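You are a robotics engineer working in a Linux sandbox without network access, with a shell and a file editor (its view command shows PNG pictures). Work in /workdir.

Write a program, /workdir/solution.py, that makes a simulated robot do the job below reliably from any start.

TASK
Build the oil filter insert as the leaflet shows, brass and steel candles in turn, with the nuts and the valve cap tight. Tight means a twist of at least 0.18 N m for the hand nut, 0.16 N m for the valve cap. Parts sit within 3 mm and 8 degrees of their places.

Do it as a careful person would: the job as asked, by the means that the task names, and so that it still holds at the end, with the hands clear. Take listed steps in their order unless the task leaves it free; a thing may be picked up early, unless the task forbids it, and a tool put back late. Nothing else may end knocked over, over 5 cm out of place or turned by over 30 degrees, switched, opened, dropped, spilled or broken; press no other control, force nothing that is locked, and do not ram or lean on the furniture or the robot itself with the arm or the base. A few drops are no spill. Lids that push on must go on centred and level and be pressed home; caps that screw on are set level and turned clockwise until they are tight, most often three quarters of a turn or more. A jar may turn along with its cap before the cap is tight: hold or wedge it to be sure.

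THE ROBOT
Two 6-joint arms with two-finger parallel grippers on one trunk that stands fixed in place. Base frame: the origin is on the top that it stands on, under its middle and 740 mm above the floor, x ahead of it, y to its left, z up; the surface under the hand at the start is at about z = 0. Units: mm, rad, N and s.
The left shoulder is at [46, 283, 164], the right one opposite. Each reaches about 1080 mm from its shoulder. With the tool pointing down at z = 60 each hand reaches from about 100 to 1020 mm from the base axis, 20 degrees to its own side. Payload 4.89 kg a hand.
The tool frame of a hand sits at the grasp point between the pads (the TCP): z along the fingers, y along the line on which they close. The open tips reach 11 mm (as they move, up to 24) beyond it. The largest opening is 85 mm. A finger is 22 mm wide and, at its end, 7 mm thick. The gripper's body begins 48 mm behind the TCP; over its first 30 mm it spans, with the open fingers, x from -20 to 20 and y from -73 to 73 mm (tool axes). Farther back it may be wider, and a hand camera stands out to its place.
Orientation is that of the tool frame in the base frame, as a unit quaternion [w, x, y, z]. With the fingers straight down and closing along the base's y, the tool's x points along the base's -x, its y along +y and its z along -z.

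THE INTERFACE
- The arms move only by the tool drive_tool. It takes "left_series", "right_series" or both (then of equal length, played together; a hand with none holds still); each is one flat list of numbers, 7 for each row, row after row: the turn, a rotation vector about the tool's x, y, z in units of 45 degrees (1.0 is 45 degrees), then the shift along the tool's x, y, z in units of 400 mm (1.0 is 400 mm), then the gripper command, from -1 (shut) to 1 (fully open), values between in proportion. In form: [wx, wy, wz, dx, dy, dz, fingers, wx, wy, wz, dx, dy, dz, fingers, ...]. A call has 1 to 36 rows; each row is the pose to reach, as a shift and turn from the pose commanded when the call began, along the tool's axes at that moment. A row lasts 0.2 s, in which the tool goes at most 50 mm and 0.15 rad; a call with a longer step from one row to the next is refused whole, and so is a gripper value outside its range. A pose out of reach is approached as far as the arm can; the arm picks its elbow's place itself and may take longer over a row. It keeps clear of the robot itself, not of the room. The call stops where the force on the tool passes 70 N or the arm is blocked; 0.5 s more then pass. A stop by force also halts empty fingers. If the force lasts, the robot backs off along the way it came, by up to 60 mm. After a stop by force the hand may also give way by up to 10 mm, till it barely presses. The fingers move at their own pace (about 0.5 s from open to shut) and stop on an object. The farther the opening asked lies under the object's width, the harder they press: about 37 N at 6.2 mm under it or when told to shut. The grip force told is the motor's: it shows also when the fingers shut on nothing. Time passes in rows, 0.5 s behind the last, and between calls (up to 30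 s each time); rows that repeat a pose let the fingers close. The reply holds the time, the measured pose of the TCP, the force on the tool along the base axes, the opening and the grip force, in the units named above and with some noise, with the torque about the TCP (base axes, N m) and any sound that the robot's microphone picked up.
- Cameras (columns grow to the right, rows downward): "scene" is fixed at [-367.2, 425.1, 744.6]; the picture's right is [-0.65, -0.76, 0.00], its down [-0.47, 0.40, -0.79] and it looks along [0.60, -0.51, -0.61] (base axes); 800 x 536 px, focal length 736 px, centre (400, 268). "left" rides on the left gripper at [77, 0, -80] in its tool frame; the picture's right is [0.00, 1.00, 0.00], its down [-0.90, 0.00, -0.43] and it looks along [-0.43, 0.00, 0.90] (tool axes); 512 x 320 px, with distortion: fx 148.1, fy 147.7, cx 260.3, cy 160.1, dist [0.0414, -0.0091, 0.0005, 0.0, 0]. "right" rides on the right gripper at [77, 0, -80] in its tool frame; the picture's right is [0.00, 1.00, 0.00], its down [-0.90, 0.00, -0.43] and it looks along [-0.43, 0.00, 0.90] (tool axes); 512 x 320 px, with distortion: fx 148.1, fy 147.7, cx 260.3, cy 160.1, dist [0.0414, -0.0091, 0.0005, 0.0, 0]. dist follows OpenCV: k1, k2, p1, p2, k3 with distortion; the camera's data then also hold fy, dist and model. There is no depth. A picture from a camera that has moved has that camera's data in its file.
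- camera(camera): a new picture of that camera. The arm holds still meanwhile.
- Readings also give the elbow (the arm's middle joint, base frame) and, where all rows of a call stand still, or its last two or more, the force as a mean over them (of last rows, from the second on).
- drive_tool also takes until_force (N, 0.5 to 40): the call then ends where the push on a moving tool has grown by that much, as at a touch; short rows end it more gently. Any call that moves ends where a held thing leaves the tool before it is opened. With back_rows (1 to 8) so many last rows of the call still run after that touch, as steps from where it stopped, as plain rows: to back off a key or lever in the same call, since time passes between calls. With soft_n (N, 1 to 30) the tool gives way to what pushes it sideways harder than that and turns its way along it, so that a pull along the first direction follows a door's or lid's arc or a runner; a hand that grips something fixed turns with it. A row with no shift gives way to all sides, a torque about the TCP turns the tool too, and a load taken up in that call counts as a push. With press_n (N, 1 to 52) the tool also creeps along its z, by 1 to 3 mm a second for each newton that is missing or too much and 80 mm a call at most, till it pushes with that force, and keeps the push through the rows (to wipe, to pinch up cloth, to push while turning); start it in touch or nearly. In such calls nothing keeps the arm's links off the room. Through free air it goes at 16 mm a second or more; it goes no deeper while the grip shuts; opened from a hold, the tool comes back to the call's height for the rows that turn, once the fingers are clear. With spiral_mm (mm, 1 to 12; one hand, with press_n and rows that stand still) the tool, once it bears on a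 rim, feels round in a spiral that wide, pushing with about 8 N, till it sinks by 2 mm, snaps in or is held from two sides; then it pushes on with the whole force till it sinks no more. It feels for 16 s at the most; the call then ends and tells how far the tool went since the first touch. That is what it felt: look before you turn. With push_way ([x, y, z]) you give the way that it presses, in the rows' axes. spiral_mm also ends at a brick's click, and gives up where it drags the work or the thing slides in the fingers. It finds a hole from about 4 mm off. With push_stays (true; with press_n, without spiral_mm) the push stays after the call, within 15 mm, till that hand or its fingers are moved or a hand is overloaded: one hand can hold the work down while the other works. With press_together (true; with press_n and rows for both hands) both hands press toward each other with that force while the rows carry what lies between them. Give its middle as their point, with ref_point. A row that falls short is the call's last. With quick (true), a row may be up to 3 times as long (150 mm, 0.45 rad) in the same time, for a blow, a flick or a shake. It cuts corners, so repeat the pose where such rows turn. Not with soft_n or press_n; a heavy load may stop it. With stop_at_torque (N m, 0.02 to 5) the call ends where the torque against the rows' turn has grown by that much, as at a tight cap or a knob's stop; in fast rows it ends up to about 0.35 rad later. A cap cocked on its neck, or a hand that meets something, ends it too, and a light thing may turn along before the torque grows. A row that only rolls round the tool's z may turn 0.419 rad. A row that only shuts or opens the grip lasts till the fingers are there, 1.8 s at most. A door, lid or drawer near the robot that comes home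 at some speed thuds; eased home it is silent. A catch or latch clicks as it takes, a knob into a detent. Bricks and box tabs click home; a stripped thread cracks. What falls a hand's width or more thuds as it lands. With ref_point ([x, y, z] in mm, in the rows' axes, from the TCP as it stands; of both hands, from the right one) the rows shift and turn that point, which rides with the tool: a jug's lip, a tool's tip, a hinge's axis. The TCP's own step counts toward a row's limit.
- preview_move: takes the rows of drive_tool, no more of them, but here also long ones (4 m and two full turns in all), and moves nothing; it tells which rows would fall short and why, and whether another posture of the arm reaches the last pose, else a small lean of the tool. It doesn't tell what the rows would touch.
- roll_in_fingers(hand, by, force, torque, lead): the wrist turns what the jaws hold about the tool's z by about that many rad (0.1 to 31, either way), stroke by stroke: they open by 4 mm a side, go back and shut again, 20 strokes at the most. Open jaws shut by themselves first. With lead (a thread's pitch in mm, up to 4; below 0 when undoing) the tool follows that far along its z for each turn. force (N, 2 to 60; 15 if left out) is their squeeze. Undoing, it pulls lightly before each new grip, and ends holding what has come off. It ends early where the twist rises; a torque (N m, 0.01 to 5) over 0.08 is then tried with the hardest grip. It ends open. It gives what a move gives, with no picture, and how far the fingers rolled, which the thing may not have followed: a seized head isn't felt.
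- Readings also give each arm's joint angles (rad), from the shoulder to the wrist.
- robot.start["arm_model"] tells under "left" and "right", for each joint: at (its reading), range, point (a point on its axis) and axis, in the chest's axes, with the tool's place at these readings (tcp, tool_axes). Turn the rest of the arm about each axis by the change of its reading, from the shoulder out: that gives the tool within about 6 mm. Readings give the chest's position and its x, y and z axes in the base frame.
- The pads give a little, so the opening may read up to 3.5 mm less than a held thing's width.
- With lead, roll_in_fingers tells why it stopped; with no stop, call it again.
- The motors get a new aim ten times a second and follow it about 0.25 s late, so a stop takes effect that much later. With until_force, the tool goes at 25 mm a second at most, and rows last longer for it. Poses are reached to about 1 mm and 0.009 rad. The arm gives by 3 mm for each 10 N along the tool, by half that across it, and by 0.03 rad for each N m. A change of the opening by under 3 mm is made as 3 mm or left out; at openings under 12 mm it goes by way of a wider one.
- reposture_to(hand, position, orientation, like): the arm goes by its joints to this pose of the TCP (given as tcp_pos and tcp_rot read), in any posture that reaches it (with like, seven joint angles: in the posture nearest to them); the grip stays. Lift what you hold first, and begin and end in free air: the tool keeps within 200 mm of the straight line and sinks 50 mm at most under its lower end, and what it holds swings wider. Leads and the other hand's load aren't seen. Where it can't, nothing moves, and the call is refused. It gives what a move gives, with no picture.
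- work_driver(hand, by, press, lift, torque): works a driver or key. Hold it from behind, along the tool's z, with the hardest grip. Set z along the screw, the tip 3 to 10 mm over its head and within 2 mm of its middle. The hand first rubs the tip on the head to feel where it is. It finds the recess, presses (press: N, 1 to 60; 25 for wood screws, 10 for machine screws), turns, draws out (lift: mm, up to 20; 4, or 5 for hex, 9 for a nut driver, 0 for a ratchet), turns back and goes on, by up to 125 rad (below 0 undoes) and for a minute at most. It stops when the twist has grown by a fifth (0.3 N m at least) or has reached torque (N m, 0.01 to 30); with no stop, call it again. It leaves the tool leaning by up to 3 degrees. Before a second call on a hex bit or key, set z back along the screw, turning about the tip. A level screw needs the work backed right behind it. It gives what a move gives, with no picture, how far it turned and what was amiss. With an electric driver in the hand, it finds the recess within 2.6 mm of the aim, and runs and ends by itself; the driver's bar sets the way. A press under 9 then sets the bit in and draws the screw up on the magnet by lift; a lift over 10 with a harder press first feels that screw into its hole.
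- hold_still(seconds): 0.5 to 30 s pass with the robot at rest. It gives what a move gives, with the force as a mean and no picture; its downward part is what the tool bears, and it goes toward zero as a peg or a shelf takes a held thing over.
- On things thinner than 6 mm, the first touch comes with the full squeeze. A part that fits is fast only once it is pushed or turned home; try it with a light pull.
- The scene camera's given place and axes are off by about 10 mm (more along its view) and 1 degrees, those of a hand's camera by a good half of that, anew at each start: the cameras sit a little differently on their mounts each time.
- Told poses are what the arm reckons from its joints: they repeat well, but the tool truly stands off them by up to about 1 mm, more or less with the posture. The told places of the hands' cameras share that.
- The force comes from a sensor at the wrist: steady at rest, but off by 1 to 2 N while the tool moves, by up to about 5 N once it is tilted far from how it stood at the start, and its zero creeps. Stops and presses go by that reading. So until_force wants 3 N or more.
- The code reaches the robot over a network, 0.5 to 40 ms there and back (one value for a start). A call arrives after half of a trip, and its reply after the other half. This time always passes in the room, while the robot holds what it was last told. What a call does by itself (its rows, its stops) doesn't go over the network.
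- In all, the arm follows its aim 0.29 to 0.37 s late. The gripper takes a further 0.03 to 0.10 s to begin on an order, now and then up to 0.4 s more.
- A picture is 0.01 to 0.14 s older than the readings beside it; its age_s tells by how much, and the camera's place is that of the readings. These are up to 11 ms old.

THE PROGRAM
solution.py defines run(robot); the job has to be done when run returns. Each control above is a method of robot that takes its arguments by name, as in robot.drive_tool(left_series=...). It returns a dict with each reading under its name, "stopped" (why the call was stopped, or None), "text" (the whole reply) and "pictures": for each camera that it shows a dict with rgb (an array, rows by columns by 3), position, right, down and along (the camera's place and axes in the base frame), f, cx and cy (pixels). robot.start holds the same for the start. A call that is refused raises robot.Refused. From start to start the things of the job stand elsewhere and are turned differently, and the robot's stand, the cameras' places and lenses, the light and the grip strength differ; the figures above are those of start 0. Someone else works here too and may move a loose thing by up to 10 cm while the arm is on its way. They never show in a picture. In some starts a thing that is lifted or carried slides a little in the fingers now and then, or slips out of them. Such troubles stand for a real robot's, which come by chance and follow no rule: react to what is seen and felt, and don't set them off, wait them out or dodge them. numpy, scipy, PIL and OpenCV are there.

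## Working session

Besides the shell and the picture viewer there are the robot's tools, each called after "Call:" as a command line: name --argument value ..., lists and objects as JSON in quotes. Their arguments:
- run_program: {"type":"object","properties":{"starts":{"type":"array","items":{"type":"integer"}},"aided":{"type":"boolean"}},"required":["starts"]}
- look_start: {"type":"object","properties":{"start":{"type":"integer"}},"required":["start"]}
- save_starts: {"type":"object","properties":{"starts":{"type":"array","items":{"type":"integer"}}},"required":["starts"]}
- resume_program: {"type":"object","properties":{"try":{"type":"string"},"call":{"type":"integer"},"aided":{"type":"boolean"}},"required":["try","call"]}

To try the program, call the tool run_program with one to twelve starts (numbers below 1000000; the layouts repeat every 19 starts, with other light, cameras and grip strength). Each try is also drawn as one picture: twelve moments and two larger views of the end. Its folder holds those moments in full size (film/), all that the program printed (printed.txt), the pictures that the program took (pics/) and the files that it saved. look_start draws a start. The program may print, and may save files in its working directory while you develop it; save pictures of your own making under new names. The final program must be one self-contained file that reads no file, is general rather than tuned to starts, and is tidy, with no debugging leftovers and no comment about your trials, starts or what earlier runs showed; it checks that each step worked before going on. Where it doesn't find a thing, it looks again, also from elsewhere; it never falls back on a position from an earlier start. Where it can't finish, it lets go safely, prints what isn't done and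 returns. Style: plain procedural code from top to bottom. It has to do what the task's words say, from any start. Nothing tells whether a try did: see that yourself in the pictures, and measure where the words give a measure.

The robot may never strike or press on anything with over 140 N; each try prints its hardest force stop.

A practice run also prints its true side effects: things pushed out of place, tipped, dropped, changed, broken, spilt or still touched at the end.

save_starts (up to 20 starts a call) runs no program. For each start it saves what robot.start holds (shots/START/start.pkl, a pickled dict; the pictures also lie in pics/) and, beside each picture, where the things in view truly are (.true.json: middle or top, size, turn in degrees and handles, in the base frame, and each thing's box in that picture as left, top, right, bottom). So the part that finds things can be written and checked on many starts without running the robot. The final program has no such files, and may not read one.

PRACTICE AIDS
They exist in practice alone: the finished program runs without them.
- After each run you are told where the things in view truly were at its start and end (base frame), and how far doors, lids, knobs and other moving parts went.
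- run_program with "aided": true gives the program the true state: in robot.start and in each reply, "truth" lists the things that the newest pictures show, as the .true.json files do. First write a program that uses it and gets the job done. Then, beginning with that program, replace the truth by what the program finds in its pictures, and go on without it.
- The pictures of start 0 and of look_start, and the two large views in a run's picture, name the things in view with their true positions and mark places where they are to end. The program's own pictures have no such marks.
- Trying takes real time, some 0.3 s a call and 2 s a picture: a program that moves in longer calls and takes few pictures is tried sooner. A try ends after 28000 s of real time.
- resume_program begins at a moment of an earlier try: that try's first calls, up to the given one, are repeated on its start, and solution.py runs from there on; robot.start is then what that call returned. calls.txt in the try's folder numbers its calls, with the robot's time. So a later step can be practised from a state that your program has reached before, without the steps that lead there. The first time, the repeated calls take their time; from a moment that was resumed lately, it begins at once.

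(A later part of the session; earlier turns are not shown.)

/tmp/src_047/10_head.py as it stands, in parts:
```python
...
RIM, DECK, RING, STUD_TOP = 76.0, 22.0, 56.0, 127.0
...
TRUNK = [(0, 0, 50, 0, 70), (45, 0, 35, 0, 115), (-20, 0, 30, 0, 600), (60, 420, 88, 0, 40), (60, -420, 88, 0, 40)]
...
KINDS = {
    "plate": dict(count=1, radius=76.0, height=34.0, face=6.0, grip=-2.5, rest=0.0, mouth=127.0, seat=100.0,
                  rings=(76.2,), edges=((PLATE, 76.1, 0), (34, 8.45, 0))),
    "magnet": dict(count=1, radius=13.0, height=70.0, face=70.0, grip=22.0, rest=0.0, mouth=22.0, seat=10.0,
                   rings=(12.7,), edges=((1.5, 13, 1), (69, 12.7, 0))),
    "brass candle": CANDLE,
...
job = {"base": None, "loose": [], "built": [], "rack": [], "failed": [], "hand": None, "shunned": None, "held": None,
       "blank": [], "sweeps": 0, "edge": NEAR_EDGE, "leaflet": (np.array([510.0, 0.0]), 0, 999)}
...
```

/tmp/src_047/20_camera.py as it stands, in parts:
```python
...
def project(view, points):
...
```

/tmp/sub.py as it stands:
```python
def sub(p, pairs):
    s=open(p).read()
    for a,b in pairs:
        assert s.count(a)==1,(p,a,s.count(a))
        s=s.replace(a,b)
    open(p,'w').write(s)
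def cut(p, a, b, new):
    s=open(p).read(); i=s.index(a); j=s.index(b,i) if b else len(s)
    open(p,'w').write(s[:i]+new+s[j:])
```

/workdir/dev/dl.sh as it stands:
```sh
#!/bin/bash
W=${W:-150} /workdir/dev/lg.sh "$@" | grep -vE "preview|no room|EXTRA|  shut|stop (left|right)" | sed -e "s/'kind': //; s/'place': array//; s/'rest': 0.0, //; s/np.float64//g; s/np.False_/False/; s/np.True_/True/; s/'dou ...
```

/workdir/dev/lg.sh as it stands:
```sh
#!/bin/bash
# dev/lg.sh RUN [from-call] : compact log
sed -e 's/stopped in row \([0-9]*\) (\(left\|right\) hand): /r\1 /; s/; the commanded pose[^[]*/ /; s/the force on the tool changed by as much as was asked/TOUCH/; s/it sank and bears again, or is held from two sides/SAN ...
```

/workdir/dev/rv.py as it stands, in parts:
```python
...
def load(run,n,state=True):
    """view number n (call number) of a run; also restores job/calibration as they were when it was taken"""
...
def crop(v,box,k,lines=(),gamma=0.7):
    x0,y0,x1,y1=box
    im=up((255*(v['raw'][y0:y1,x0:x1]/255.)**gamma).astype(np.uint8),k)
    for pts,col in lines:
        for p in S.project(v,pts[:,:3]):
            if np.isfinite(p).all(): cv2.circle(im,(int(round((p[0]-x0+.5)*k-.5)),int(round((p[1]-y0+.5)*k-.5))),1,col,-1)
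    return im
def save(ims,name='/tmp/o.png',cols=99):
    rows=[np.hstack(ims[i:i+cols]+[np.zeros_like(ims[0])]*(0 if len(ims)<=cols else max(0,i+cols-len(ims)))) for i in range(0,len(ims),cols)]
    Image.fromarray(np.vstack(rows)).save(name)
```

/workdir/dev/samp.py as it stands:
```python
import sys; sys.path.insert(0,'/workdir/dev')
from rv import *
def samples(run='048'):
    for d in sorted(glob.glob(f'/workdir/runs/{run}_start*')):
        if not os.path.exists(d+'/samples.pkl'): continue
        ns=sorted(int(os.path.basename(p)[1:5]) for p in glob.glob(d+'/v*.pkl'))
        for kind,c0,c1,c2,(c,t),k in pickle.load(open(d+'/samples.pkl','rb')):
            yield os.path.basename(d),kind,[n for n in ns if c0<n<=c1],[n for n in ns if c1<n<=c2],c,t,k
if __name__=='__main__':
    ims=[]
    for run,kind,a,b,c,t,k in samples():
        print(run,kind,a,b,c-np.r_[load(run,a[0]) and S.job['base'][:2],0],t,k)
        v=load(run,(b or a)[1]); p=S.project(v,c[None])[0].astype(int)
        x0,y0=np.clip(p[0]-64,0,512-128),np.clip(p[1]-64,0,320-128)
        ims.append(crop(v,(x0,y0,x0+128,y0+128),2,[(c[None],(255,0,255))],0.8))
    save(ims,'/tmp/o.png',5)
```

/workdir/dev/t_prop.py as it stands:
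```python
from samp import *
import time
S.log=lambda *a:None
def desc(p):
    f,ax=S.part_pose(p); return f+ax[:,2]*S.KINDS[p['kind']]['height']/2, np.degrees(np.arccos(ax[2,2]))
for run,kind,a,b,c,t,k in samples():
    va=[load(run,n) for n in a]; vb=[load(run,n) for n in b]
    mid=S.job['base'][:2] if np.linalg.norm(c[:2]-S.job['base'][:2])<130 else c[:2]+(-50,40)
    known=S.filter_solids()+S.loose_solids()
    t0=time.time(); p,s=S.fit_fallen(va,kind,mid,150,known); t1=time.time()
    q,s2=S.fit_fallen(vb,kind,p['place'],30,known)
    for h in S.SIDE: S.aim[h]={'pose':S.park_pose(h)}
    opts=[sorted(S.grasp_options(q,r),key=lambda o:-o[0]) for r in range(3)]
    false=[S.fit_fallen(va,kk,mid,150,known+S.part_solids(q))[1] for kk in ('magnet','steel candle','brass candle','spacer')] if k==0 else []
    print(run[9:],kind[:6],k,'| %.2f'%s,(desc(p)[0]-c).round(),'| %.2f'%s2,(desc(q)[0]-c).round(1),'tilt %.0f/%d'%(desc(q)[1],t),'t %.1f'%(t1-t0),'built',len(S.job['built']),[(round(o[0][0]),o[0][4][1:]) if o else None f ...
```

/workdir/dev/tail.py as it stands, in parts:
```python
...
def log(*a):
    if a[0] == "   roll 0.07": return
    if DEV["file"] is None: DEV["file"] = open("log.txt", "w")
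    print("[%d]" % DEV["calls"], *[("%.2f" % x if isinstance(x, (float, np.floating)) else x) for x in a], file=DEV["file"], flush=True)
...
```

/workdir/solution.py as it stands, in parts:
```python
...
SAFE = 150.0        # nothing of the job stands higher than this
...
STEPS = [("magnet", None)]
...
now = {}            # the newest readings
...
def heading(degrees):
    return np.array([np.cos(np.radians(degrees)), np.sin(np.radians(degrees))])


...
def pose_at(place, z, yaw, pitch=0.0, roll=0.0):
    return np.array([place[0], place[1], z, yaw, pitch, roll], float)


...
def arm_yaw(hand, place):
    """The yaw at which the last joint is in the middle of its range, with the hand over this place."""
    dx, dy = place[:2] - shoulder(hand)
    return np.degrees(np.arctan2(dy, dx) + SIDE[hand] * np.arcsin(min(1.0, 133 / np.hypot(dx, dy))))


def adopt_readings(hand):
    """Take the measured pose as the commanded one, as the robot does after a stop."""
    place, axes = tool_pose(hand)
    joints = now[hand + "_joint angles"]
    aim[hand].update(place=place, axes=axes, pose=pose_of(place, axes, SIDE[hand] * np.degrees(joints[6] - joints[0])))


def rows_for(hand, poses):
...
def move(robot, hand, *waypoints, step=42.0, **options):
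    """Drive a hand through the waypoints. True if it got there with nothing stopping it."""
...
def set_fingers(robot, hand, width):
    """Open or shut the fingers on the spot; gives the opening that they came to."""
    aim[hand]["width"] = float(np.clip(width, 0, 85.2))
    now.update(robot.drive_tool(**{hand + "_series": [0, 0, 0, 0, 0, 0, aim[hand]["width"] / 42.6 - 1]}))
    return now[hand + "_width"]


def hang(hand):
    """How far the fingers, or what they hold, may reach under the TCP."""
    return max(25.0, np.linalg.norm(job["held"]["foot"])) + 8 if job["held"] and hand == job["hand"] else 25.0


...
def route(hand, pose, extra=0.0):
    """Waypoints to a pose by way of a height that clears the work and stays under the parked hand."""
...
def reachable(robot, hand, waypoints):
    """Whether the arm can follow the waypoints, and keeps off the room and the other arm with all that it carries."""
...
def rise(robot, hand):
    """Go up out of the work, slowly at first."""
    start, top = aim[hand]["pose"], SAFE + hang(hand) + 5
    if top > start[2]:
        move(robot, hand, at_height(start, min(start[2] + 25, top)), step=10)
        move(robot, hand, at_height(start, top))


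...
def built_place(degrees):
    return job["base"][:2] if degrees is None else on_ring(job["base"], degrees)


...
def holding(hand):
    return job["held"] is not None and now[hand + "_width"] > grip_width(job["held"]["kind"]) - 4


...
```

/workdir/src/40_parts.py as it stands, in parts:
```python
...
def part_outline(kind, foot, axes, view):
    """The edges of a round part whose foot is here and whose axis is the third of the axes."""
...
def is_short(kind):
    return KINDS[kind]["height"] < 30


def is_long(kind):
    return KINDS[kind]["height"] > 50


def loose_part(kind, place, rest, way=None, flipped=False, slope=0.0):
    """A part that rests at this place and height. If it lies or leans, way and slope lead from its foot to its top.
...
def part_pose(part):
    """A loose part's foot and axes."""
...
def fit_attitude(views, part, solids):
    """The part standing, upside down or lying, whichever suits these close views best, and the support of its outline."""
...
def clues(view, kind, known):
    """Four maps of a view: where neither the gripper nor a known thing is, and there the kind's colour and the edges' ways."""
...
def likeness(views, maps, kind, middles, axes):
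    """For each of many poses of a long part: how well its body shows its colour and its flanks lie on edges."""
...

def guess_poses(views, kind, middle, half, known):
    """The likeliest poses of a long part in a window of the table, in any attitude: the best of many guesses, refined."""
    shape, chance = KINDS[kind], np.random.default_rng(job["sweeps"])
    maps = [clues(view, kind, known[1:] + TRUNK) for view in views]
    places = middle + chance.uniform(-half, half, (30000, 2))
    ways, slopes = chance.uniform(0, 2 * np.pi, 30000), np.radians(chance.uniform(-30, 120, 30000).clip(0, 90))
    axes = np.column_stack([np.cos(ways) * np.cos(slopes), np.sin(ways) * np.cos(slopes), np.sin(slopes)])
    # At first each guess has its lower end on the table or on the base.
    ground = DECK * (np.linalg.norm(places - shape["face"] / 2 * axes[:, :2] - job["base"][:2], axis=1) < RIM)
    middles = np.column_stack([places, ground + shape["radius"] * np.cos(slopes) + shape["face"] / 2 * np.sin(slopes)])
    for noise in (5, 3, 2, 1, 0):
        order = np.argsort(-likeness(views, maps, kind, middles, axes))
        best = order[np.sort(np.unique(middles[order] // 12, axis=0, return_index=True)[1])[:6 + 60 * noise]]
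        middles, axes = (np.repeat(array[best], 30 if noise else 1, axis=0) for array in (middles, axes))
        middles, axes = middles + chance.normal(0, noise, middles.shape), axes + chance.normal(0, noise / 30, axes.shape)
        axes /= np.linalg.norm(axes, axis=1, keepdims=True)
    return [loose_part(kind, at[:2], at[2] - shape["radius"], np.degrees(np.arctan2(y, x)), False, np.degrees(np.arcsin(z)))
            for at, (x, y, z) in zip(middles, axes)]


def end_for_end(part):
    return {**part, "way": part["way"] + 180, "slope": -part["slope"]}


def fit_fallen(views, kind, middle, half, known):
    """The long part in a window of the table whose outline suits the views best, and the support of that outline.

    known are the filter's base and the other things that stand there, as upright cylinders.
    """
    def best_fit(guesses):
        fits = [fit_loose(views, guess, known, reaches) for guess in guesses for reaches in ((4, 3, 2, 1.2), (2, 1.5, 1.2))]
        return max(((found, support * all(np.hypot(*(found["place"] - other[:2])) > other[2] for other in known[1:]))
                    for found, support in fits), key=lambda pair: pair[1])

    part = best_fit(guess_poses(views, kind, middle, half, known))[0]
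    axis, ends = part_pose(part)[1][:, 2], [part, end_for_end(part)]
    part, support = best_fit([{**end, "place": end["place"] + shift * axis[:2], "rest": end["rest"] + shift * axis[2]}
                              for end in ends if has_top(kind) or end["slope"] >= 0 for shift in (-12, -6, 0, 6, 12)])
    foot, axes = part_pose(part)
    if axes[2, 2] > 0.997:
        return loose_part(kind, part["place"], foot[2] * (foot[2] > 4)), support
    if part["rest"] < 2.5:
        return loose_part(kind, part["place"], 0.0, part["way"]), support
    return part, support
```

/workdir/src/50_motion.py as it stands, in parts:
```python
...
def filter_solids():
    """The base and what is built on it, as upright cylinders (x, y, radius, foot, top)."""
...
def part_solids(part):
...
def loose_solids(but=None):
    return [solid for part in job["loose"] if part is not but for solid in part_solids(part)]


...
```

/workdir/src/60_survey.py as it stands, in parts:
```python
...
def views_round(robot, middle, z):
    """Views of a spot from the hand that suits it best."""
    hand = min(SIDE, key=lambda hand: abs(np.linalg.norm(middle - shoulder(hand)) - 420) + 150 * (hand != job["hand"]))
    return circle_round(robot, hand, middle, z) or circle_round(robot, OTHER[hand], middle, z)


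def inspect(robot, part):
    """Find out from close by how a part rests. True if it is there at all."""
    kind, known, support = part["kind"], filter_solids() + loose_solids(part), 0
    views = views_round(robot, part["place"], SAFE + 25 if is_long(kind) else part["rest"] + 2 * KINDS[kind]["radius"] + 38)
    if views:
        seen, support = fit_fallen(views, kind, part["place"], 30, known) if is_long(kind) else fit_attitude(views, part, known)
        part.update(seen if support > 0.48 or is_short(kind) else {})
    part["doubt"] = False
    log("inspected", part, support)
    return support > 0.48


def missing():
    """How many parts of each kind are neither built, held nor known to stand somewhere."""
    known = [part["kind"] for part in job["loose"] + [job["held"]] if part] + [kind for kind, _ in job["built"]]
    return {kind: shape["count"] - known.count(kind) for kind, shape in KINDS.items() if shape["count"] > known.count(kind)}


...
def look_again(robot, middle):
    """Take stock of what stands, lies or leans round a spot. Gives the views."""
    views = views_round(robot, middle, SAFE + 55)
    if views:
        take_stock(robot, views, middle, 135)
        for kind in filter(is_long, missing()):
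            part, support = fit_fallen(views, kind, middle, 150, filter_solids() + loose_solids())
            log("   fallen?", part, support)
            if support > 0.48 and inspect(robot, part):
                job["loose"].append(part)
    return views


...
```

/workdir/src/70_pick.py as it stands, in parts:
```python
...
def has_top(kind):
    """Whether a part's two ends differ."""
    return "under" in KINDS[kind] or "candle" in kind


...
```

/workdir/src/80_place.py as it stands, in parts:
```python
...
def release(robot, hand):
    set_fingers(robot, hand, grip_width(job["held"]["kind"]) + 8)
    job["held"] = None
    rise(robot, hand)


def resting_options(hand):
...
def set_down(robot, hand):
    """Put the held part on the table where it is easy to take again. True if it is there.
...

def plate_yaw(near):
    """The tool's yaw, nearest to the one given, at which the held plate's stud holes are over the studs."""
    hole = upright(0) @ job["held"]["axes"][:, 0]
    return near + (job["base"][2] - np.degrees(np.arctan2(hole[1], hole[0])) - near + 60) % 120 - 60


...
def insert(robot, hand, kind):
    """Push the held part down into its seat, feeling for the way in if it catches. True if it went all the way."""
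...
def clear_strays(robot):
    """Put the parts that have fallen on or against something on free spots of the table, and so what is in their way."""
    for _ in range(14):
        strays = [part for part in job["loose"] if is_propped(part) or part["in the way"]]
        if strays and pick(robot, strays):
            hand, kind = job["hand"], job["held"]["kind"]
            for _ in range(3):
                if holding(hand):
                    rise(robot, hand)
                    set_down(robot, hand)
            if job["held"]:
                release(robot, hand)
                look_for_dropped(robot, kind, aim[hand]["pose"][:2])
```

```bash
cd /workdir && python - <<'E'
import sys; sys.path.insert(0,'/tmp')
from sub import *
cut('src/40_parts.py','def guess_poses(','def end_for_end','''def guess_poses(views, kind, middle, half, known):
    """The likeliest poses of a long part in a window of the table, in any attitude: the best of many guesses, refined."""
    def lowest(axes):
        return shape["radius"] * np.hypot(*axes[:, :2].T) + shape["face"] / 2 * abs(axes[:, 2])

    shape, chance = KINDS[kind], np.random.default_rng(job["sweeps"])
    maps = [clues(view, kind, known[1:] + TRUNK) for view in views]
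    places = middle + chance.uniform(-half, half, (60000, 2))
    ways, slopes = chance.uniform(0, 360, 60000), chance.uniform(-30, 120, 60000).clip(0, 90)
    axes = Rotation.from_euler("ZY", np.column_stack([ways, -slopes]), degrees=True).apply((1, 0, 0))
    # At first each guess has its lower end on the table or on the base.
    on_base = np.linalg.norm(places - shape["face"] / 2 * axes[:, :2] - job["base"][:2], axis=1) < RIM
    middles = np.column_stack([places, DECK * on_base + lowest(axes)])
    for noise in (5, 3, 2, 1, 0):
        order = np.argsort(-likeness(views, maps, kind, middles, axes))
        best = order[np.sort(np.unique(middles[order] // 10, axis=0, return_index=True)[1])[:10 + 60 * noise]]
        middles, axes = (np.repeat(array[best], 50 if noise else 1, axis=0) for array in (middles, axes))
        middles, axes = middles + chance.normal(0, noise, middles.shape), axes + chance.normal(0, noise / 30, axes.shape)
        axes /= np.linalg.norm(axes, axis=1, keepdims=True)
        middles[:, 2] = np.maximum(middles[:, 2], lowest(axes))
    return [loose_part(kind, at[:2], at[2] - shape["radius"], np.degrees(np.arctan2(y, x)), False, np.degrees(np.arcsin(z)))
            for at, (x, y, z) in zip(middles, axes)]


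''')
sub('src/40_parts.py',[
('''    part = best_fit(guess_poses(views, kind, middle, half, known))[0]
    axis, ends = part_pose(part)[1][:, 2], [part, end_for_end(part)]
    part, support = best_fit([{**end, "place": end["place"] + shift * axis[:2], "rest": end["rest"] + shift * axis[2]}
                              for end in ends if has_top(kind) or end["slope"] >= 0 for shift in (-12, -6, 0, 6, 12)])
''','''    part, support = best_fit(guess_poses(views, kind, middle, half, known))
    for _ in range(2):
        axis, ends = part_pose(part)[1][:, 2], [part, end_for_end(part)]
        part, support = best_fit([{**end, "place": end["place"] + shift * axis[:2], "rest": end["rest"] + shift * axis[2]}
                                  for end in ends if has_top(kind) or end["slope"] >= 0 for shift in (-12, -6, 0, 6, 12)])
'''),
('''    if part["rest"] < 2.5:
''','''    if part["rest"] < 2.5 and abs(part["slope"]) < 4:
'''),
])
E
./build.sh dev/tail.py; cd dev; python t_prop.py | sed -e 's/built.*\] \[/[/' | cut -c1-130
```

```text
Traceback (most recent call last):
  File "/workdir/dev/t_prop.py", line 10, in <module>
    t0=time.time(); p,s=S.fit_fallen(va,kind,mid,150,known); t1=time.time()
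                        ~~~~~~~~~~~~^^^^^^^^^^^^^^^^^^^^^^^
  File "/workdir/solution.py", line 700, in fit_fallen
    part, support = best_fit(guess_poses(views, kind, middle, half, known))
                             ~~~~~~~~~~~^^^^^^^^^^^^^^^^^^^^^^^^^^^^^^^^^^
  File "/workdir/solution.py", line 676, in guess_poses
    order = np.argsort(-likeness(views, maps, kind, middles, axes))
                        ~~~~~~~~^^^^^^^^^^^^^^^^^^^^^^^^^^^^^^^^^^
  File "/workdir/solution.py", line 656, in likeness
    colour += sample(clue, (left + right) / 2)[..., :2].sum(1)
              ~~~~~~^^^^^^^^^^^^^^^^^^^^^^^^^^
  File "/workdir/solution.py", line 180, in sample
    return cv2.remap(image, grid, None, how)
           ~~~~~~~~~^^^^^^^^^^^^^^^^^^^^^^^^
cv2.error: OpenCV(4.12.0) /io/opencv/modules/imgproc/src/imgwarp.cpp:1713: error: (-215:Assertion failed) dst.cols < SHRT_MAX && dst.rows < SHRT_MAX && src.cols < SHRT_MAX && src.rows < SHRT_MAX in function 'remap'
```

```bash
cd /workdir && sed -i 's/60000/30000/g' src/40_parts.py && ./build.sh dev/tail.py; cd dev; python t_prop.py | sed -e 's/built.*\] \[/[/' | cut -c1-130
```

```text
0 steel  0 | 0.87 [ 1. -0.  1.] | 0.75 [ 0.7 -0.3  0.1] tilt 90/90 t 3.5 [0.92 0.34 0.43 0.19]
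0 spacer 1 | 0.84 [ 1. -1.  0.] | 0.91 [ 0.9 -0.5  0.2] tilt 0/0 t 2.0 []
1 spacer 0 | 0.85 [0. 0. 1.] | 0.89 [0.3 0.  0.5] tilt 0/0 t 2.2 [0.33 0.32 0.35 0.31]
2 spacer 0 | 0.77 [ 1. -0.  0.] | 0.79 [ 0.6 -0.5 -0. ] tilt 86/86 t 1.9 [0.31 0.   0.37 0.25]
3 brass  0 | 0.82 [0. 0. 0.] | 0.83 [ 0.1  0.2 -0.1] tilt 112/111 t 3.5 [0.3  0.33 0.49 0.21]
3 steel  1 | 0.78 [-0. -1.  0.] | 0.81 [-0.  -0.4  0.5] tilt 0/0 t 3.3 []
4 magnet 0 | 0.77 [-0. -0.  1.] | 0.81 [0.  0.2 0.1] tilt 0/0 t 1.8 [0.29 0.3  0.38 0.32]
4 brass  1 | 0.79 [ 1. -0. -0.] | 0.81 [ 0.6 -0.4  0.3] tilt 0/0 t 3.3 []
4 spacer 2 | 0.71 [ 1.  1. -1.] | 0.93 [0.7 0.6 0.1] tilt 20/21 t 2.2 []
5 spacer 0 | 0.87 [ 1. -0.  0.] | 0.90 [ 0.6 -0.1  0.2] tilt 0/0 t 2.2 [0.81 0.63 0.43 0.22]
5 steel  1 | 0.63 [ 1. -1. -0.] | 0.72 [ 0.8 -0.5 -0.1] tilt 98/97 t 3.9 []
6 brass  0 | 0.78 [ 0. -1.  0.] | 0.81 [-0.  -0.5 -0. ] tilt 0/0 t 3.6 [0.3  0.29 0.25 0.31]
6 steel  1 | 0.85 [ 0. -0. -0.] | 0.77 [ 0.3 -0.3  0.1] tilt 0/0 t 3.8 []
7 steel  0 | 0.68 [-1.  0. -0.] | 0.77 [-0.9  0.3  0.6] tilt 110/110 t 3.4 [0.25 0.31 0.37 0.31]
7 spacer 1 | 0.77 [-2.  0.  0.] | 0.86 [-0.8  0.6  0.7] tilt 78/77 t 2.3 []
8 steel  0 | 0.81 [1. 0. 1.] | 0.84 [0.8 0.4 0.5] tilt 0/0 t 3.4 [0.33 0.41 0.49 0.18]
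8 spacer 1 | 0.90 [ 0. -0.  1.] | 0.87 [ 0.3 -0.2  0.3] tilt 0/0 t 2.2 []
9 spacer 0 | 0.92 [0. 1. 1.] | 0.86 [0.4 0.6 0.5] tilt 76/75 t 2.0 [0.37 0.39 0.4  0.3 ]
```

```bash
cd /workdir/dev && cat > t_one.py <<'E'
from samp import *
S.log=lambda *a:print(*a)
ims=[]
for run,kind,a,b,c,t,k in samples():
    if k or run[9:] not in '0538': continue
    va=[load(run,n) for n in a]; vb=[load(run,n) for n in b]
    known=S.filter_solids()+S.loose_solids()
    q,s2=S.fit_fallen(vb,kind,c[:2],30,known); known+=S.part_solids(q)
    for kk in {'0':['magnet'],'5':['magnet','steel candle'],'3':['brass candle'],'8':['brass candle']}[run[9:]]:
        p,s=S.fit_fallen(va,kk,S.job['base'][:2],150,known); print(run,kk,p['place']-S.job['base'][:2],p['rest'],p['way'],p['slope'],s)
        v=va[1]; f,ax=S.part_pose(p); l,w=S.part_outline(kk,f,ax,v)
        pp=S.project(v,(f+35*ax[:,2])[None])[0].astype(int); x0,y0=np.clip(pp[0]-60,0,512-120),np.clip(pp[1]-60,0,320-120)
        ims.append(crop(v,(x0,y0,x0+120,y0+120),2,[(l[w>0],(255,0,255))],0.8))
save(ims)
E
python t_one.py
```

```text
048_start0 magnet [ 18.07 -29.98] 6.018179890024368 68.95628028226174 18.27683331349251 0.45463313729856963
048_start3 brass candle [170.74 -59.99] -8.080841453238744 280.9149286456078 -4.835445286202132 0.48615732603623035
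048_start5 magnet [0.52 0.2 ] 12.51782915448399 None 0.0 0.817917318017252
048_start5 steel candle [-1.93 -2.06] 19.839248892938095 225.67001387283804 -86.04792248582312 0.627303554236708
048_start8 brass candle [155.32 -74.76] -21.75039245547849 113.90783423669558 28.444550819926015 0.49256826972831846
```

View /tmp/o.png

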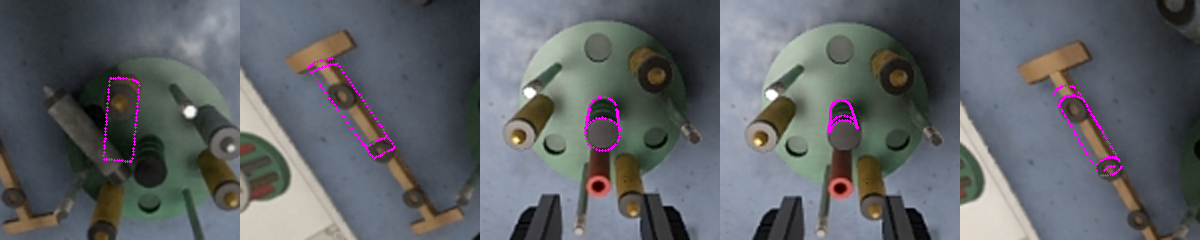

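```bash
cd /workdir && dev/dl.sh 048_start5 60 230 | grep -v "found" | head -50
```

```text
[60] calibrated right [309.77 -66.98 8.91] 0.87 [-0.01 2.06 3.14 -0.62 -0.35 0.64]
[76] calibrated left [310.03 -66.87 9.44] 0.91 [ 2.7 4.76 -2.4 -0.28 -0.45 0.55]
[76] room -668.00 (array([ 516., -152.]), 0, 212)
[76] rack 0.69 [464. -70.] [ 0. 168.]
[76] stock: missing {}
[76] == checkpoint cp0.pkl clock 95.20 real 286
[79] grasp magnet [ 114.43 -230.49] None right [31.56 25. 0. ] 38.00 score 8.79 refused 1
[81] seen [0.7 0.44] None 0.88
[83] seen [ 0.67 -0.17] None 0.59
[85] shut 26.00 44.10 [-20.29 0. 66.89]
[89] set down {'magnet', ([ 460., -260.]), 'way': None, 'flipped': False, } [ 468.13 -254.46 69.2
[93] grasp magnet [ 460. -260.] None right [3.82 0. 0. ] 38.00 score 14.80 refused 0
[95] seen [-0.38 -0.65] None 0.77
[97] seen [ 0.09 -0.02] None 0.70
[99] shut 25.60 43.60 [-0.09 -0. 71.7 ]
[101] place magnet None -53 gap 3.20
[103] held magnet [ 0.12 -0.05 0.09 -0. 0.18 0. ] 0.69 other [-0.17 -0.03 -0.07 0. -6.52 0. ] 0.63
[103] filter [-0.17 -0.51 -0.48] 0.90
[105] held magnet [ 0.09 0.1 0.05 -0.02 -0.02 0. ] 0.70 other [ 0.01 0.17 0.2 -0.16 4.27 0. ] 0.66
[105] filter [-0.32 0.28 0.02] 0.96
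[106] off [310. -67.3 26.95]
[107] first [309.94 -67.43 26.95] [-0.2, -0.1, -2.0]
[108] SPIRAL None [310.08 -67. 25.75] [0.1, -0.5, 6.6] 192.00
[109] second [309.96 -67.04 25.75] [0.0, -0.1, -2.7]
[109] PLACE FAILED 25.60 [310.1 -66.9 97.5]
[114] set down {'magnet', ([ 460., -260.]), 'way': None, 'flipped': False, } [ 459.78 -259.81 71.
[118] DROPPED
[130] rack 0.61 [468.2 -78.8] [ 0. 168.]
[130] stock: missing {'magnet': 1}
[174] rack 0.62 [466. -72.] [ 0. 168.]
[174] stock: missing {'magnet': 1}
[174] NO GRASP magnet
[217] rack 0.61 [466. -70.] [ 0. 168.]
[217] stock: missing {'magnet': 1}
[217] NO GRASP magnet
```

```bash
cd /workdir && grep -E "^\[(10[1-9]|11[0-8])\]" runs/048_start5/log.txt | cut -c1-330; sed -n 101,118p runs/048_start5/calls.txt | tr '\n' ';'; cat > /tmp/t.py <<'E'
import sys; sys.path.insert(0,'/workdir/dev')
from rv import *
ims=[]
for n in (103,105,118):
    v=load('048_start5',n); ims.append(crop(v,(156,60,356,280),2,[],0.8))
save(ims)
E
python /tmp/t.py
```

```text
[101] place magnet None -53 gap 3.20
[103]   held magnet [ 0.12 -0.05  0.09 -0.    0.18  0.  ] 0.69 other [-0.17 -0.03 -0.07  0.   -6.52  0.  ] 0.63
[103]   filter [-0.17 -0.51 -0.48] 0.90
[105]   held magnet [ 0.09  0.1   0.05 -0.02 -0.02  0.  ] 0.70 other [ 0.01  0.17  0.2  -0.16  4.27  0.  ] 0.66
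[105]   filter [-0.32  0.28  0.02] 0.96
[106]   off [310.   -67.3   26.95]
[107] stop right [309.31 -66.93  79.75 -53.2   -0.21   0.03] [309.7 -67.1  98.7] stopped in row 5 (right hand): the force on the tool changed by as much as was asked; the commanded pose now lies on the row's line, as far along as the tool got [-0.2, -0.1, -2.0]
[107]   first [309.94 -67.43  26.95] [-0.2, -0.1, -2.0]
[108] EXTRA {'the right tool went since the first touch': [0.4, 0.3, -1.2]}
[108]   SPIRAL None [310.08 -67.    25.75] [0.1, -0.5, 6.6] 192.00
[109] stop right [310.1  -66.8   79.75 -52.31  -0.1    0.21] [310.1 -66.9  97.5] stopped in row 3 (right hand): the force on the tool changed by as much as was asked; the commanded pose now lies on the row's line, as far along as the tool got [0.0, -0.1, -2.7]
[109]   second [309.96 -67.04  25.75] [0.0, -0.1, -2.7]
[109] PLACE FAILED 25.60 [310.1 -66.9  97.5]
[110] stop right [310.1  -66.9  122.5  -52.57   0.     0.26] [309.7 -67.2 122.6] stopped in row 4 (right hand): the held thing left the tool; the commanded pose is now the measured one [0.3, -0.3, -1.1]
[114] set down {'kind': 'magnet', 'place': array([ 460., -260.]), 'rest': 0.0, 'way': None, 'flipped': np.False_, 'doubt': False} [ 459.78 -259.81   71.75  -56.18   -0.21    0.03] [ 460.07 -259.97  -14.95] False
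[118] DROPPED
101 166.0 s preview_move;102 169.3 s drive_tool;103 169.3 s camera;104 171.4 s drive_tool;105 171.4 s camera;106 173.2 s drive_tool;107 174.7 s drive_tool;108 192.0 s drive_tool;109 193.1 s drive_tool;110 194.5 s drive_tool;111 196.0 s drive_tool;112 196.0 s preview_move;113 198.9 s drive_tool;114 204.3 s drive_tool;115 205.8 s drive_tool;116 207.3 s drive_tool;117 208.8 s drive_tool;118 208.8 s camera;
```

View /tmp/o.png

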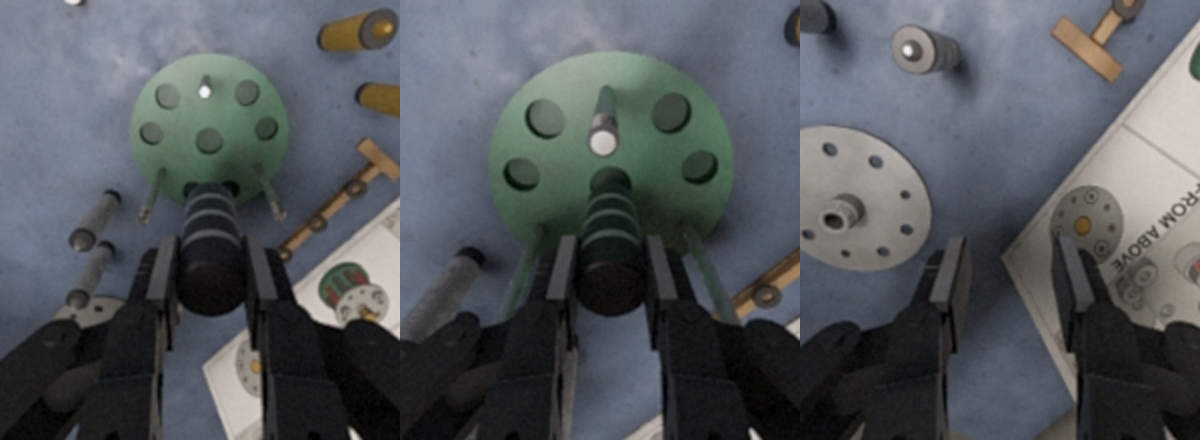

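```bash
cd /workdir && python - <<'E'
import sys; sys.path.insert(0,'/tmp')
from sub import *
sub('src/40_parts.py',[
('''        return max(((found, support * all(np.hypot(*(found["place"] - other[:2])) > other[2] for other in known[1:]))
                    for found, support in fits), key=lambda pair: pair[1])
''','''        return max(((found, support * possible(found)) for found, support in fits), key=lambda pair: pair[1])
'''),
('''    def best_fit(guesses):
''','''    def possible(found):
        return found["rest"] > -3 and all(np.hypot(*(found["place"] - other[:2])) > other[2] for other in known[1:])

    def best_fit(guesses):
'''),
])
cut('src/60_survey.py','def inspect(','def missing','''def inspect(robot, part):
    """Find out from close by how a part rests. True if it is there at all."""
    kind, known, there = part["kind"], filter_solids() + loose_solids(part), False
    views = views_round(robot, part["place"], SAFE + 25 if is_long(kind) else part["rest"] + 2 * KINDS[kind]["radius"] + 38)
    if views:
        seen, support = fit_fallen(views, kind, part["place"], 30, known) if is_long(kind) else fit_attitude(views, part, known)
        there = support > (0.55 if is_long(kind) else 0.48)
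        log("inspected", seen, support)
        if there or is_short(kind):
            part.update(seen)
    part["doubt"] = False
    return there


''')
sub('src/60_survey.py',[('if support > 0.48 and inspect','if support > 0.45 and inspect')])
sub('src/80_place.py',[
('''            hand, kind = job["hand"], job["held"]["kind"]
            for _ in range(3):
                if holding(hand):
                    rise(robot, hand)
                    set_down(robot, hand)
''','''            hand, kind = job["hand"], job["held"]["kind"]
            put_aside(robot, hand)
'''),
('''        rise(robot, hand)
        set_down(robot, hand)
    if inserted or''','''        put_aside(robot, hand)
    if inserted or'''),
('''def plate_yaw(near):''','''def put_aside(robot, hand):
    """Lift the held part out of the work and put it on the table, unless it leaves the fingers on the way."""
    for _ in range(3):
        if holding(hand):
            rise(robot, hand)
        if holding(hand):
            set_down(robot, hand)


def plate_yaw(near):'''),
])
E
cat > dev/inject2.py <<'E'
del STEPS[10:]
INJ = {"rng": None, "seen": set()}
_bring_over = bring_over
def bring_over(robot, hand, kind, degrees):
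    if INJ["rng"] is None: INJ["rng"] = np.random.default_rng(int(abs(job["base"][0]) * 1000) + SEED)
    rng, first = INJ["rng"], (kind, degrees) not in INJ["seen"]
    INJ["seen"].add((kind, degrees))
    if not first or rng.random() > 0.55: return _bring_over(robot, hand, kind, degrees)
    spot = job["base"][:2] + 115 * np.sqrt(rng.random()) * heading(rng.uniform(0, 360))
    h = heading(rng.uniform(0, 360)) * rng.choice([0.1, 0.4, 0.8])
    z = SAFE + hang(hand)
    a = pose_at(spot - 60 * h, z, arm_yaw(hand, spot))
    if not (reachable(robot, hand, route(hand, a) + [pose_at(spot + 40 * h, z, a[3])]) and move(robot, hand, *route(hand, a))):
        return holding(hand) and _bring_over(robot, hand, kind, degrees)
    rows = np.array(rows_for(hand, [pose_at(spot + k * h, z, a[3]) for k in (-30, 0, 30, 40, 40, 40)])[hand + "_series"]).reshape(-1, 7)
    rows[:, 6] = 0.1
    now.update(robot.drive_tool(**{hand + "_series": rows.ravel().tolist()})); adopt_readings(hand)
    set_fingers(robot, hand, 0)
    known = [p["place"] for p in job["loose"]] + [built_place(d) for b, d in job["built"]]
    tr = {tuple(t["centre"]): t["tilt"] for cam in (hand, "scene") for t in robot.camera(camera=cam).get("truth") or [] if kind.split()[0] in t["name"]}
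    log("INJECT", kind, [(np.array(c), round(np.linalg.norm(c[:2] - job["base"][:2])), t) for c, t in tr.items() if all(np.linalg.norm(np.array(c[:2]) - p) > 5 for p in known)])
    return False
_search = search_table
def search_table(robot, kind):
    if job["sweeps"] >= 3: raise robot.Refused("too many searches")
    _search(robot, kind)
SEED = 0
E
./build.sh dev/tail.py dev/inject2.py && python -c "import solution" && python -m pyflakes solution.py | head
```

```text
python3.13: No module named pyflakes
```

Call:
run_program --starts '[10,11,12,13,14,15]' --aided true

```text
start 10: the program ran to its end; ended at 1166 s after 743 calls; force stops 0; side effects: cf candle4 was dropped, not set down; cf candle3 was dropped, not set down; cf candle2 was dropped, not set down; cf candle1 was dropped, not set down; cf candle5 was dropped, not set down; picture: runs/049_start10/film.png
truly, at the start (base frame, mm): filter base middle [180.0, -121.0, 63.0], turned 90.0 degrees; magnet core middle [323.0, -69.0, 35.0], turned -42.0 degrees; brass filter candle middle [271.0, 53.0, 50.0], turned -84.0 degrees; steel filter candle middle [236.0, -249.0, 50.0], turned -52.0 degrees; brass filter candle middle [404.0, -96.0, 50.0], turned -80.0 degrees; steel filter candle middle [309.0, -224.0, 50.0], turned -111.0 degrees; brass filter candle middle [313.0, 73.0, 50.0], turned -119.0 degrees; steel filter candle middle [356.0, -240.0, 50.0], turned -75.0 degrees; spacer tube middle [342.0, -3.0, 39.0], turned -110.0 degrees; thick washer middle [469.0, -68.0, 16.0], turned -90.0 degrees; spacer tube middle [437.0, 124.0, 39.0], turned -66.0 degrees; thick washer middle [469.0, -123.0, 16.0], turned -90.0 degrees; spacer tube middle [376.0, 244.0, 39.0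], turned -118.0 degrees; thick washer middle [470.0, -178.0, 16.0], turned -90.0 degrees; filter top plate middle [244.0, -493.0, 17.0], turned 66.0 degrees; valve poppet middle [241.0, 136.0, 8.0], turned 102.0 degrees
truly, at the end (base frame, mm): filter base middle [180.0, -121.0, 63.0], turned 90.0 degrees; magnet core middle [180.0, -120.0, 45.0], turned -38.0 degrees; brass filter candle middle [138.0, -157.0, 60.0], turned 89.0 degrees; steel filter candle middle [233.0, -102.0, 60.0], turned 43.0 degrees; brass filter candle middle [170.0, -66.0, 60.0], turned -61.0 degrees; steel filter candle middle [171.0, -175.0, 60.0], turned -123.0 degrees; brass filter candle middle [233.0, -140.0, 60.0], turned 111.0 degrees; steel filter candle middle [138.0, -84.0, 60.0], turned -23.0 degrees; spacer tube middle [208.0, -169.0, 61.0], turned 62.0 degrees; thick washer middle [469.0, -68.0, 16.0], turned -90.0 degrees; spacer tube middle [124.0, -121.0, 61.0], turned 7.0 degrees; thick washer middle [469.0, -123.0, 16.0], turned -90.0 degrees; spacer tube middle [209.0, -73.0, 61.0], turned -157.0 degrees; thick washer middle [470.0, -178.0, 16.0], turned -90.0 degrees; filter top plate middle [244.0, -493.0, 17.0], turned 66.0 degrees; valve poppet middle [241.0, 136.0, 8.0], turned 102.0 degrees
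The filter insert is built; its nuts and cap are tight.

start 11: the program ran to its end; ended at 1179 s after 765 calls; force stops 0; side effects: none; picture: runs/049_start11/film.png
truly, at the start (base frame, mm): filter base middle [284.0, -74.0, 63.0], turned -96.0 degrees; magnet core middle [474.0, -228.0, 35.0], turned 81.0 degrees; brass filter candle middle [258.0, 48.0, 50.0], turned -102.0 degrees; steel filter candle middle [264.0, -213.0, 50.0], turned -55.0 degrees; brass filter candle middle [330.0, 40.0, 50.0], turned -93.0 degrees; steel filter candle middle [345.0, -209.0, 50.0], turned -67.0 degrees; brass filter candle middle [400.0, 67.0, 50.0], turned -79.0 degrees; steel filter candle middle [400.0, -140.0, 50.0], turned -107.0 degrees; spacer tube middle [358.0, 171.0, 39.0], turned -77.0 degrees; thick washer middle [461.0, 7.0, 16.0], turned -88.0 degrees; spacer tube middle [498.0, 180.0, 39.0], turned -106.0 degrees; thick washer middle [463.0, -48.0, 16.0], turned -88.0 degrees; spacer tube middle [424.0, 125.0, 39.0], turned -100.0 degrees; thick washer middle [466.0, -103.0, 16.0], turned -88.0 degrees; filter top plate middle [320.0, -353.0, 17.0], turned -161.0 degrees; valve poppet middle [511.0, 124.0, 8.0], turned 115.0 degrees
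truly, at the end (base frame, mm): filter base middle [284.0, -74.0, 63.0], turned -96.0 degrees; magnet core middle [284.0, -73.0, 45.0], turned -91.0 degrees; brass filter candle middle [288.0, -130.0, 60.0], turned -33.0 degrees; steel filter candle middle [230.0, -88.0, 60.0], turned 19.0 degrees; brass filter candle middle [234.0, -49.0, 60.0], turned -77.0 degrees; steel filter candle middle [323.0, -114.0, 60.0], turned 178.0 degrees; brass filter candle middle [331.0, -43.0, 60.0], turned 128.0 degrees; steel filter candle middle [300.0, -21.0, 60.0], turned 25.0 degrees; spacer tube middle [252.0, -119.0, 61.0], turned -103.0 degrees; thick washer middle [463.0, 9.0, 16.0], turned -86.0 degrees; spacer tube middle [340.0, -80.0, 61.0], turned 150.0 degrees; thick washer middle [464.0, -47.0, 16.0], turned -88.0 degrees; spacer tube middle [262.0, -23.0, 61.0], turned -67.0 degrees; thick washer middle [493.0, -120.0, 2.0], turned -97.0 degrees; filter top plate middle [320.0, -353.0, 17.0], turned -161.0 degrees; valve poppet middle [511.0, 124.0, 8.0], turned 115.0 degrees
The filter insert is built; its nuts and cap are tight.

start 12: the program ran to its end; ended at 618 s after 428 calls; force stops 0; side effects: none; picture: runs/049_start12/film.png
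truly, at the start (base frame, mm): filter base middle [326.0, -136.0, 63.0], turned -80.0 degrees; magnet core middle [434.0, -371.0, 35.0], turned -179.0 degrees; brass filter candle middle [144.0, -33.0, 50.0], turned -90.0 degrees; steel filter candle middle [240.0, -275.0, 50.0], turned -92.0 degrees; brass filter candle middle [310.0, 7.0, 50.0], turned -110.0 degrees; steel filter candle middle [345.0, -295.0, 50.0], turned -94.0 degrees; brass filter candle middle [396.0, -7.0, 50.0], turned -97.0 degrees; steel filter candle middle [305.0, -253.0, 50.0], turned -91.0 degrees; spacer tube middle [410.0, 66.0, 39.0], turned -88.0 degrees; thick washer middle [466.0, -104.0, 16.0], turned -87.0 degrees; spacer tube middle [341.0, 66.0, 39.0], turned -66.0 degrees; thick washer middle [469.0, -159.0, 16.0], turned -87.0 degrees; spacer tube middle [402.0, 198.0, 39.0], turned -70.0 degrees; thick washer middle [472.0, -214.0, 16.0], turned -87.0 degrees; filter top plate middle [242.0, -441.0, 17.0], turned 65.0 degrees; valve poppet middle [505.0, 15.0, 8.0], turned -140.0 degrees
truly, at the end (base frame, mm): filter base middle [326.0, -136.0, 63.0], turned -80.0 degrees; magnet core middle [326.0, -136.0, 45.0], turned 141.0 degrees; brass filter candle middle [271.0, -127.0, 60.0], turned -9.0 degrees; steel filter candle middle [240.0, -275.0, 50.0], turned -92.0 degrees; brass filter candle middle [362.0, -93.0, 60.0], turned -104.0 degrees; steel filter candle middle [345.0, -295.0, 50.0], turned -94.0 degrees; brass filter candle middle [443.0, -128.0, 11.0], turned -166.0 degrees; steel filter candle middle [305.0, -253.0, 50.0], turned -91.0 degrees; spacer tube middle [410.0, 66.0, 39.0], turned -88.0 degrees; thick washer middle [466.0, -104.0, 16.0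], turned -87.0 degrees; spacer tube middle [341.0, 66.0, 39.0], turned -66.0 degrees; thick washer middle [473.0, -158.0, 16.0], turned -90.0 degrees; spacer tube middle [402.0, 198.0, 39.0], turned -70.0 degrees; thick washer middle [472.0, -214.0, 16.0], turned -87.0 degrees; filter top plate middle [242.0, -441.0, 17.0], turned 65.0 degrees; valve poppet middle [505.0, 15.0, 8.0], turned -140.0 degrees
Not done: a move was refused (too many searches). Not in place: brass candle, steel candle, steel candle, steel candle, spacer, spacer, spacer.

start 13: the program ran to its end; ended at 1114 s after 707 calls; force stops 0; side effects: none; picture: runs/049_start13/film.png
truly, at the start (base frame, mm): filter base middle [320.0, 73.0, 63.0], turned 94.0 degrees; magnet core middle [468.0, -126.0, 35.0], turned -119.0 degrees; brass filter candle middle [222.0, 227.0, 50.0], turned -67.0 degrees; steel filter candle middle [144.0, -5.0, 50.0], turned -109.0 degrees; brass filter candle middle [352.0, 246.0, 50.0], turned -100.0 degrees; steel filter candle middle [290.0, -63.0, 50.0], turned -106.0 degrees; brass filter candle middle [401.0, 215.0, 50.0], turned -72.0 degrees; steel filter candle middle [404.0, -86.0, 50.0], turned -85.0 degrees; spacer tube middle [340.0, 190.0, 39.0], turned -58.0 degrees; thick washer middle [465.0, 130.0, 16.0], turned -90.0 degrees; spacer tube middle [458.0, 362.0, 39.0], turned -79.0 degrees; thick washer middle [465.0, 75.0, 16.0], turned -90.0 degrees; spacer tube middle [557.0, 365.0, 39.0], turned -97.0 degrees; thick washer middle [465.0, 20.0, 16.0], turned -90.0 degrees; filter top plate middle [194.0, -217.0, 17.0], turned -47.0 degrees; valve poppet middle [162.0, 401.0, 8.0], turned 61.0 degrees
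truly, at the end (base frame, mm): filter base middle [320.0, 73.0, 63.0], turned 94.0 degrees; magnet core middle [319.0, 73.0, 45.0], turned -111.0 degrees; brass filter candle middle [306.0, 127.0, 60.0], turned -129.0 degrees; steel filter candle middle [275.0, 105.0, 60.0], turned -54.0 degrees; brass filter candle middle [280.0, 34.0, 60.0], turned -110.0 degrees; steel filter candle middle [371.0, 95.0, 60.0], turned 160.0 degrees; brass filter candle middle [373.0, 57.0, 60.0], turned -84.0 degrees; steel filter candle middle [313.0, 16.0, 60.0], turned -84.0 degrees; spacer tube middle [264.0, 69.0, 61.0], turned -28.0 degrees; thick washer middle [465.0, 131.0, 16.0], turned -88.0 degrees; spacer tube middle [352.0, 26.0, 61.0], turned -141.0 degrees; thick washer middle [467.0, 76.0, 16.0], turned -89.0 degrees; spacer tube middle [345.0, 123.0, 61.0], turned -63.0 degrees; thick washer middle [468.0, 21.0, 16.0], turned -88.0 degrees; filter top plate middle [194.0, -217.0, 17.0], turned -47.0 degrees; valve poppet middle [162.0, 401.0, 8.0], turned 61.0 degrees
The filter insert is built; its nuts and cap are tight.

start 14: the program ran to its end; ended at 1907 s after 1235 calls; force stops 0; side effects: cf candle5 was dropped, not set down; cf candle0 was dropped, not set down; cf candle2 was dropped, not set down; picture: runs/049_start14/film.png
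truly, at the start (base frame, mm): filter base middle [223.0, -145.0, 63.0], turned -92.0 degrees; magnet core middle [166.0, -251.0, 35.0], turned 1.0 degrees; brass filter candle middle [230.0, -23.0, 50.0], turned -68.0 degrees; steel filter candle middle [330.0, -187.0, 50.0], turned -106.0 degrees; brass filter candle middle [377.0, -87.0, 50.0], turned -107.0 degrees; steel filter candle middle [300.0, -257.0, 50.0], turned -83.0 degrees; brass filter candle middle [319.0, 49.0, 50.0], turned -83.0 degrees; steel filter candle middle [401.0, -236.0, 50.0], turned -91.0 degrees; spacer tube middle [489.0, -11.0, 39.0], turned -92.0 degrees; thick washer middle [474.0, -132.0, 16.0], turned -89.0 degrees; spacer tube middle [370.0, 124.0, 39.0], turned -90.0 degrees; thick washer middle [475.0, -187.0, 16.0], turned -89.0 degrees; spacer tube middle [426.0, 121.0, 39.0], turned -114.0 degrees; thick washer middle [475.0, -242.0, 16.0], turned -89.0 degrees; filter top plate middle [241.0, -479.0, 17.0], turned 153.0 degrees; valve spring middle [500.0, 24.0, 10.0], turned -12.0 degrees
truly, at the end (base frame, mm): filter base middle [223.0, -145.0, 63.0], turned -92.0 degrees; magnet core middle [222.0, -145.0, 45.0], turned -9.0 degrees; brass filter candle middle [231.0, -201.0, 60.0], turned 150.0 degrees; steel filter candle middle [169.0, -163.0, 60.0], turned -144.0 degrees; brass filter candle middle [171.0, -125.0, 60.0], turned -58.0 degrees; steel filter candle middle [265.0, -183.0, 60.0], turned 94.0 degrees; brass filter candle middle [267.0, -111.0, 60.0], turned 89.0 degrees; steel filter candle middle [234.0, -91.0, 60.0], turned 125.0 degrees; spacer tube middle [194.0, -194.0, 61.0], turned -110.0 degrees; thick washer middle [474.0, -132.0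, 16.0], turned -89.0 degrees; spacer tube middle [447.0, -357.0, 9.0], turned 144.0 degrees; thick washer middle [475.0, -187.0, 16.0], turned -89.0 degrees; spacer tube middle [197.0, -96.0, 61.0], turned -92.0 degrees; thick washer middle [475.0, -242.0, 16.0], turned -89.0 degrees; filter top plate middle [241.0, -479.0, 17.0], turned 153.0 degrees; valve poppet middle [87.0, 191.0, 8.0], turned 21.0 degrees
Not done: a move was refused (too many searches). Not in place: spacer.

start 15: the program ran to its end; ended at 1092 s after 700 calls; force stops 0; side effects: none; picture: runs/049_start15/film.png
truly, at the start (base frame, mm): filter base middle [336.0, -148.0, 63.0], turned -90.0 degrees; magnet core middle [455.0, -357.0, 35.0], turned 25.0 degrees; brass filter candle middle [264.0, -44.0, 50.0], turned -86.0 degrees; brass filter candle middle [294.0, 16.0, 50.0], turned -118.0 degrees; brass filter candle middle [324.0, -36.0, 50.0], turned -79.0 degrees; steel filter candle middle [312.0, -288.0, 50.0], turned -101.0 degrees; spacer tube middle [344.0, 132.0, 39.0], turned -69.0 degrees; thick washer middle [467.0, -56.0, 16.0], turned -90.0 degrees; spacer tube middle [383.0, 172.0, 39.0], turned -108.0 degrees; thick washer middle [467.0, -111.0, 16.0], turned -90.0 degrees; spacer tube middle [292.0, 187.0, 39.0], turned -127.0 degrees; thick washer middle [467.0, -166.0, 16.0], turned -90.0 degrees; filter top plate middle [287.0, -433.0, 17.0], turned -89.0 degrees; valve poppet middle [224.0, -4.0, 8.0], turned -26.0 degrees; valve spring middle [325.0, 337.0, 10.0], turned 171.0 degrees; hand nut middle [521.0, 142.0, 7.0], turned -61.0 degrees
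truly, at the end (base frame, mm): filter base middle [336.0, -148.0, 63.0], turned -90.0 degrees; magnet core middle [336.0, -148.0, 45.0], turned 108.0 degrees; brass filter candle middle [347.0, -203.0, 60.0], turned 72.0 degrees; steel filter candle middle [284.0, -168.0, 60.0], turned -97.0 degrees; brass filter candle middle [379.0, -111.0, 60.0], turned -141.0 degrees; steel filter candle middle [346.0, -93.0, 60.0], turned -147.0 degrees; brass filter candle middle [284.0, -129.0, 60.0], turned 43.0 degrees; steel filter candle middle [379.0, -183.0, 60.0], turned 149.0 degrees; spacer tube middle [308.0, -100.0, 61.0], turned -71.0 degrees; thick washer middle [473.0, -56.0, 16.0], turned -86.0 degrees; spacer tube middle [309.0, -196.0, 61.0], turned -117.0 degrees; thick washer middle [477.0, -110.0, 16.0], turned -84.0 degrees; spacer tube middle [393.0, -147.0, 61.0], turned -171.0 degrees; thick washer middle [504.0, -137.0, 2.0], turned -26.0 degrees; filter top plate middle [287.0, -433.0, 17.0], turned -89.0 degrees; valve poppet middle [224.0, -4.0, 8.0], turned -26.0 degrees
The filter insert is built; its nuts and cap are tight.
```

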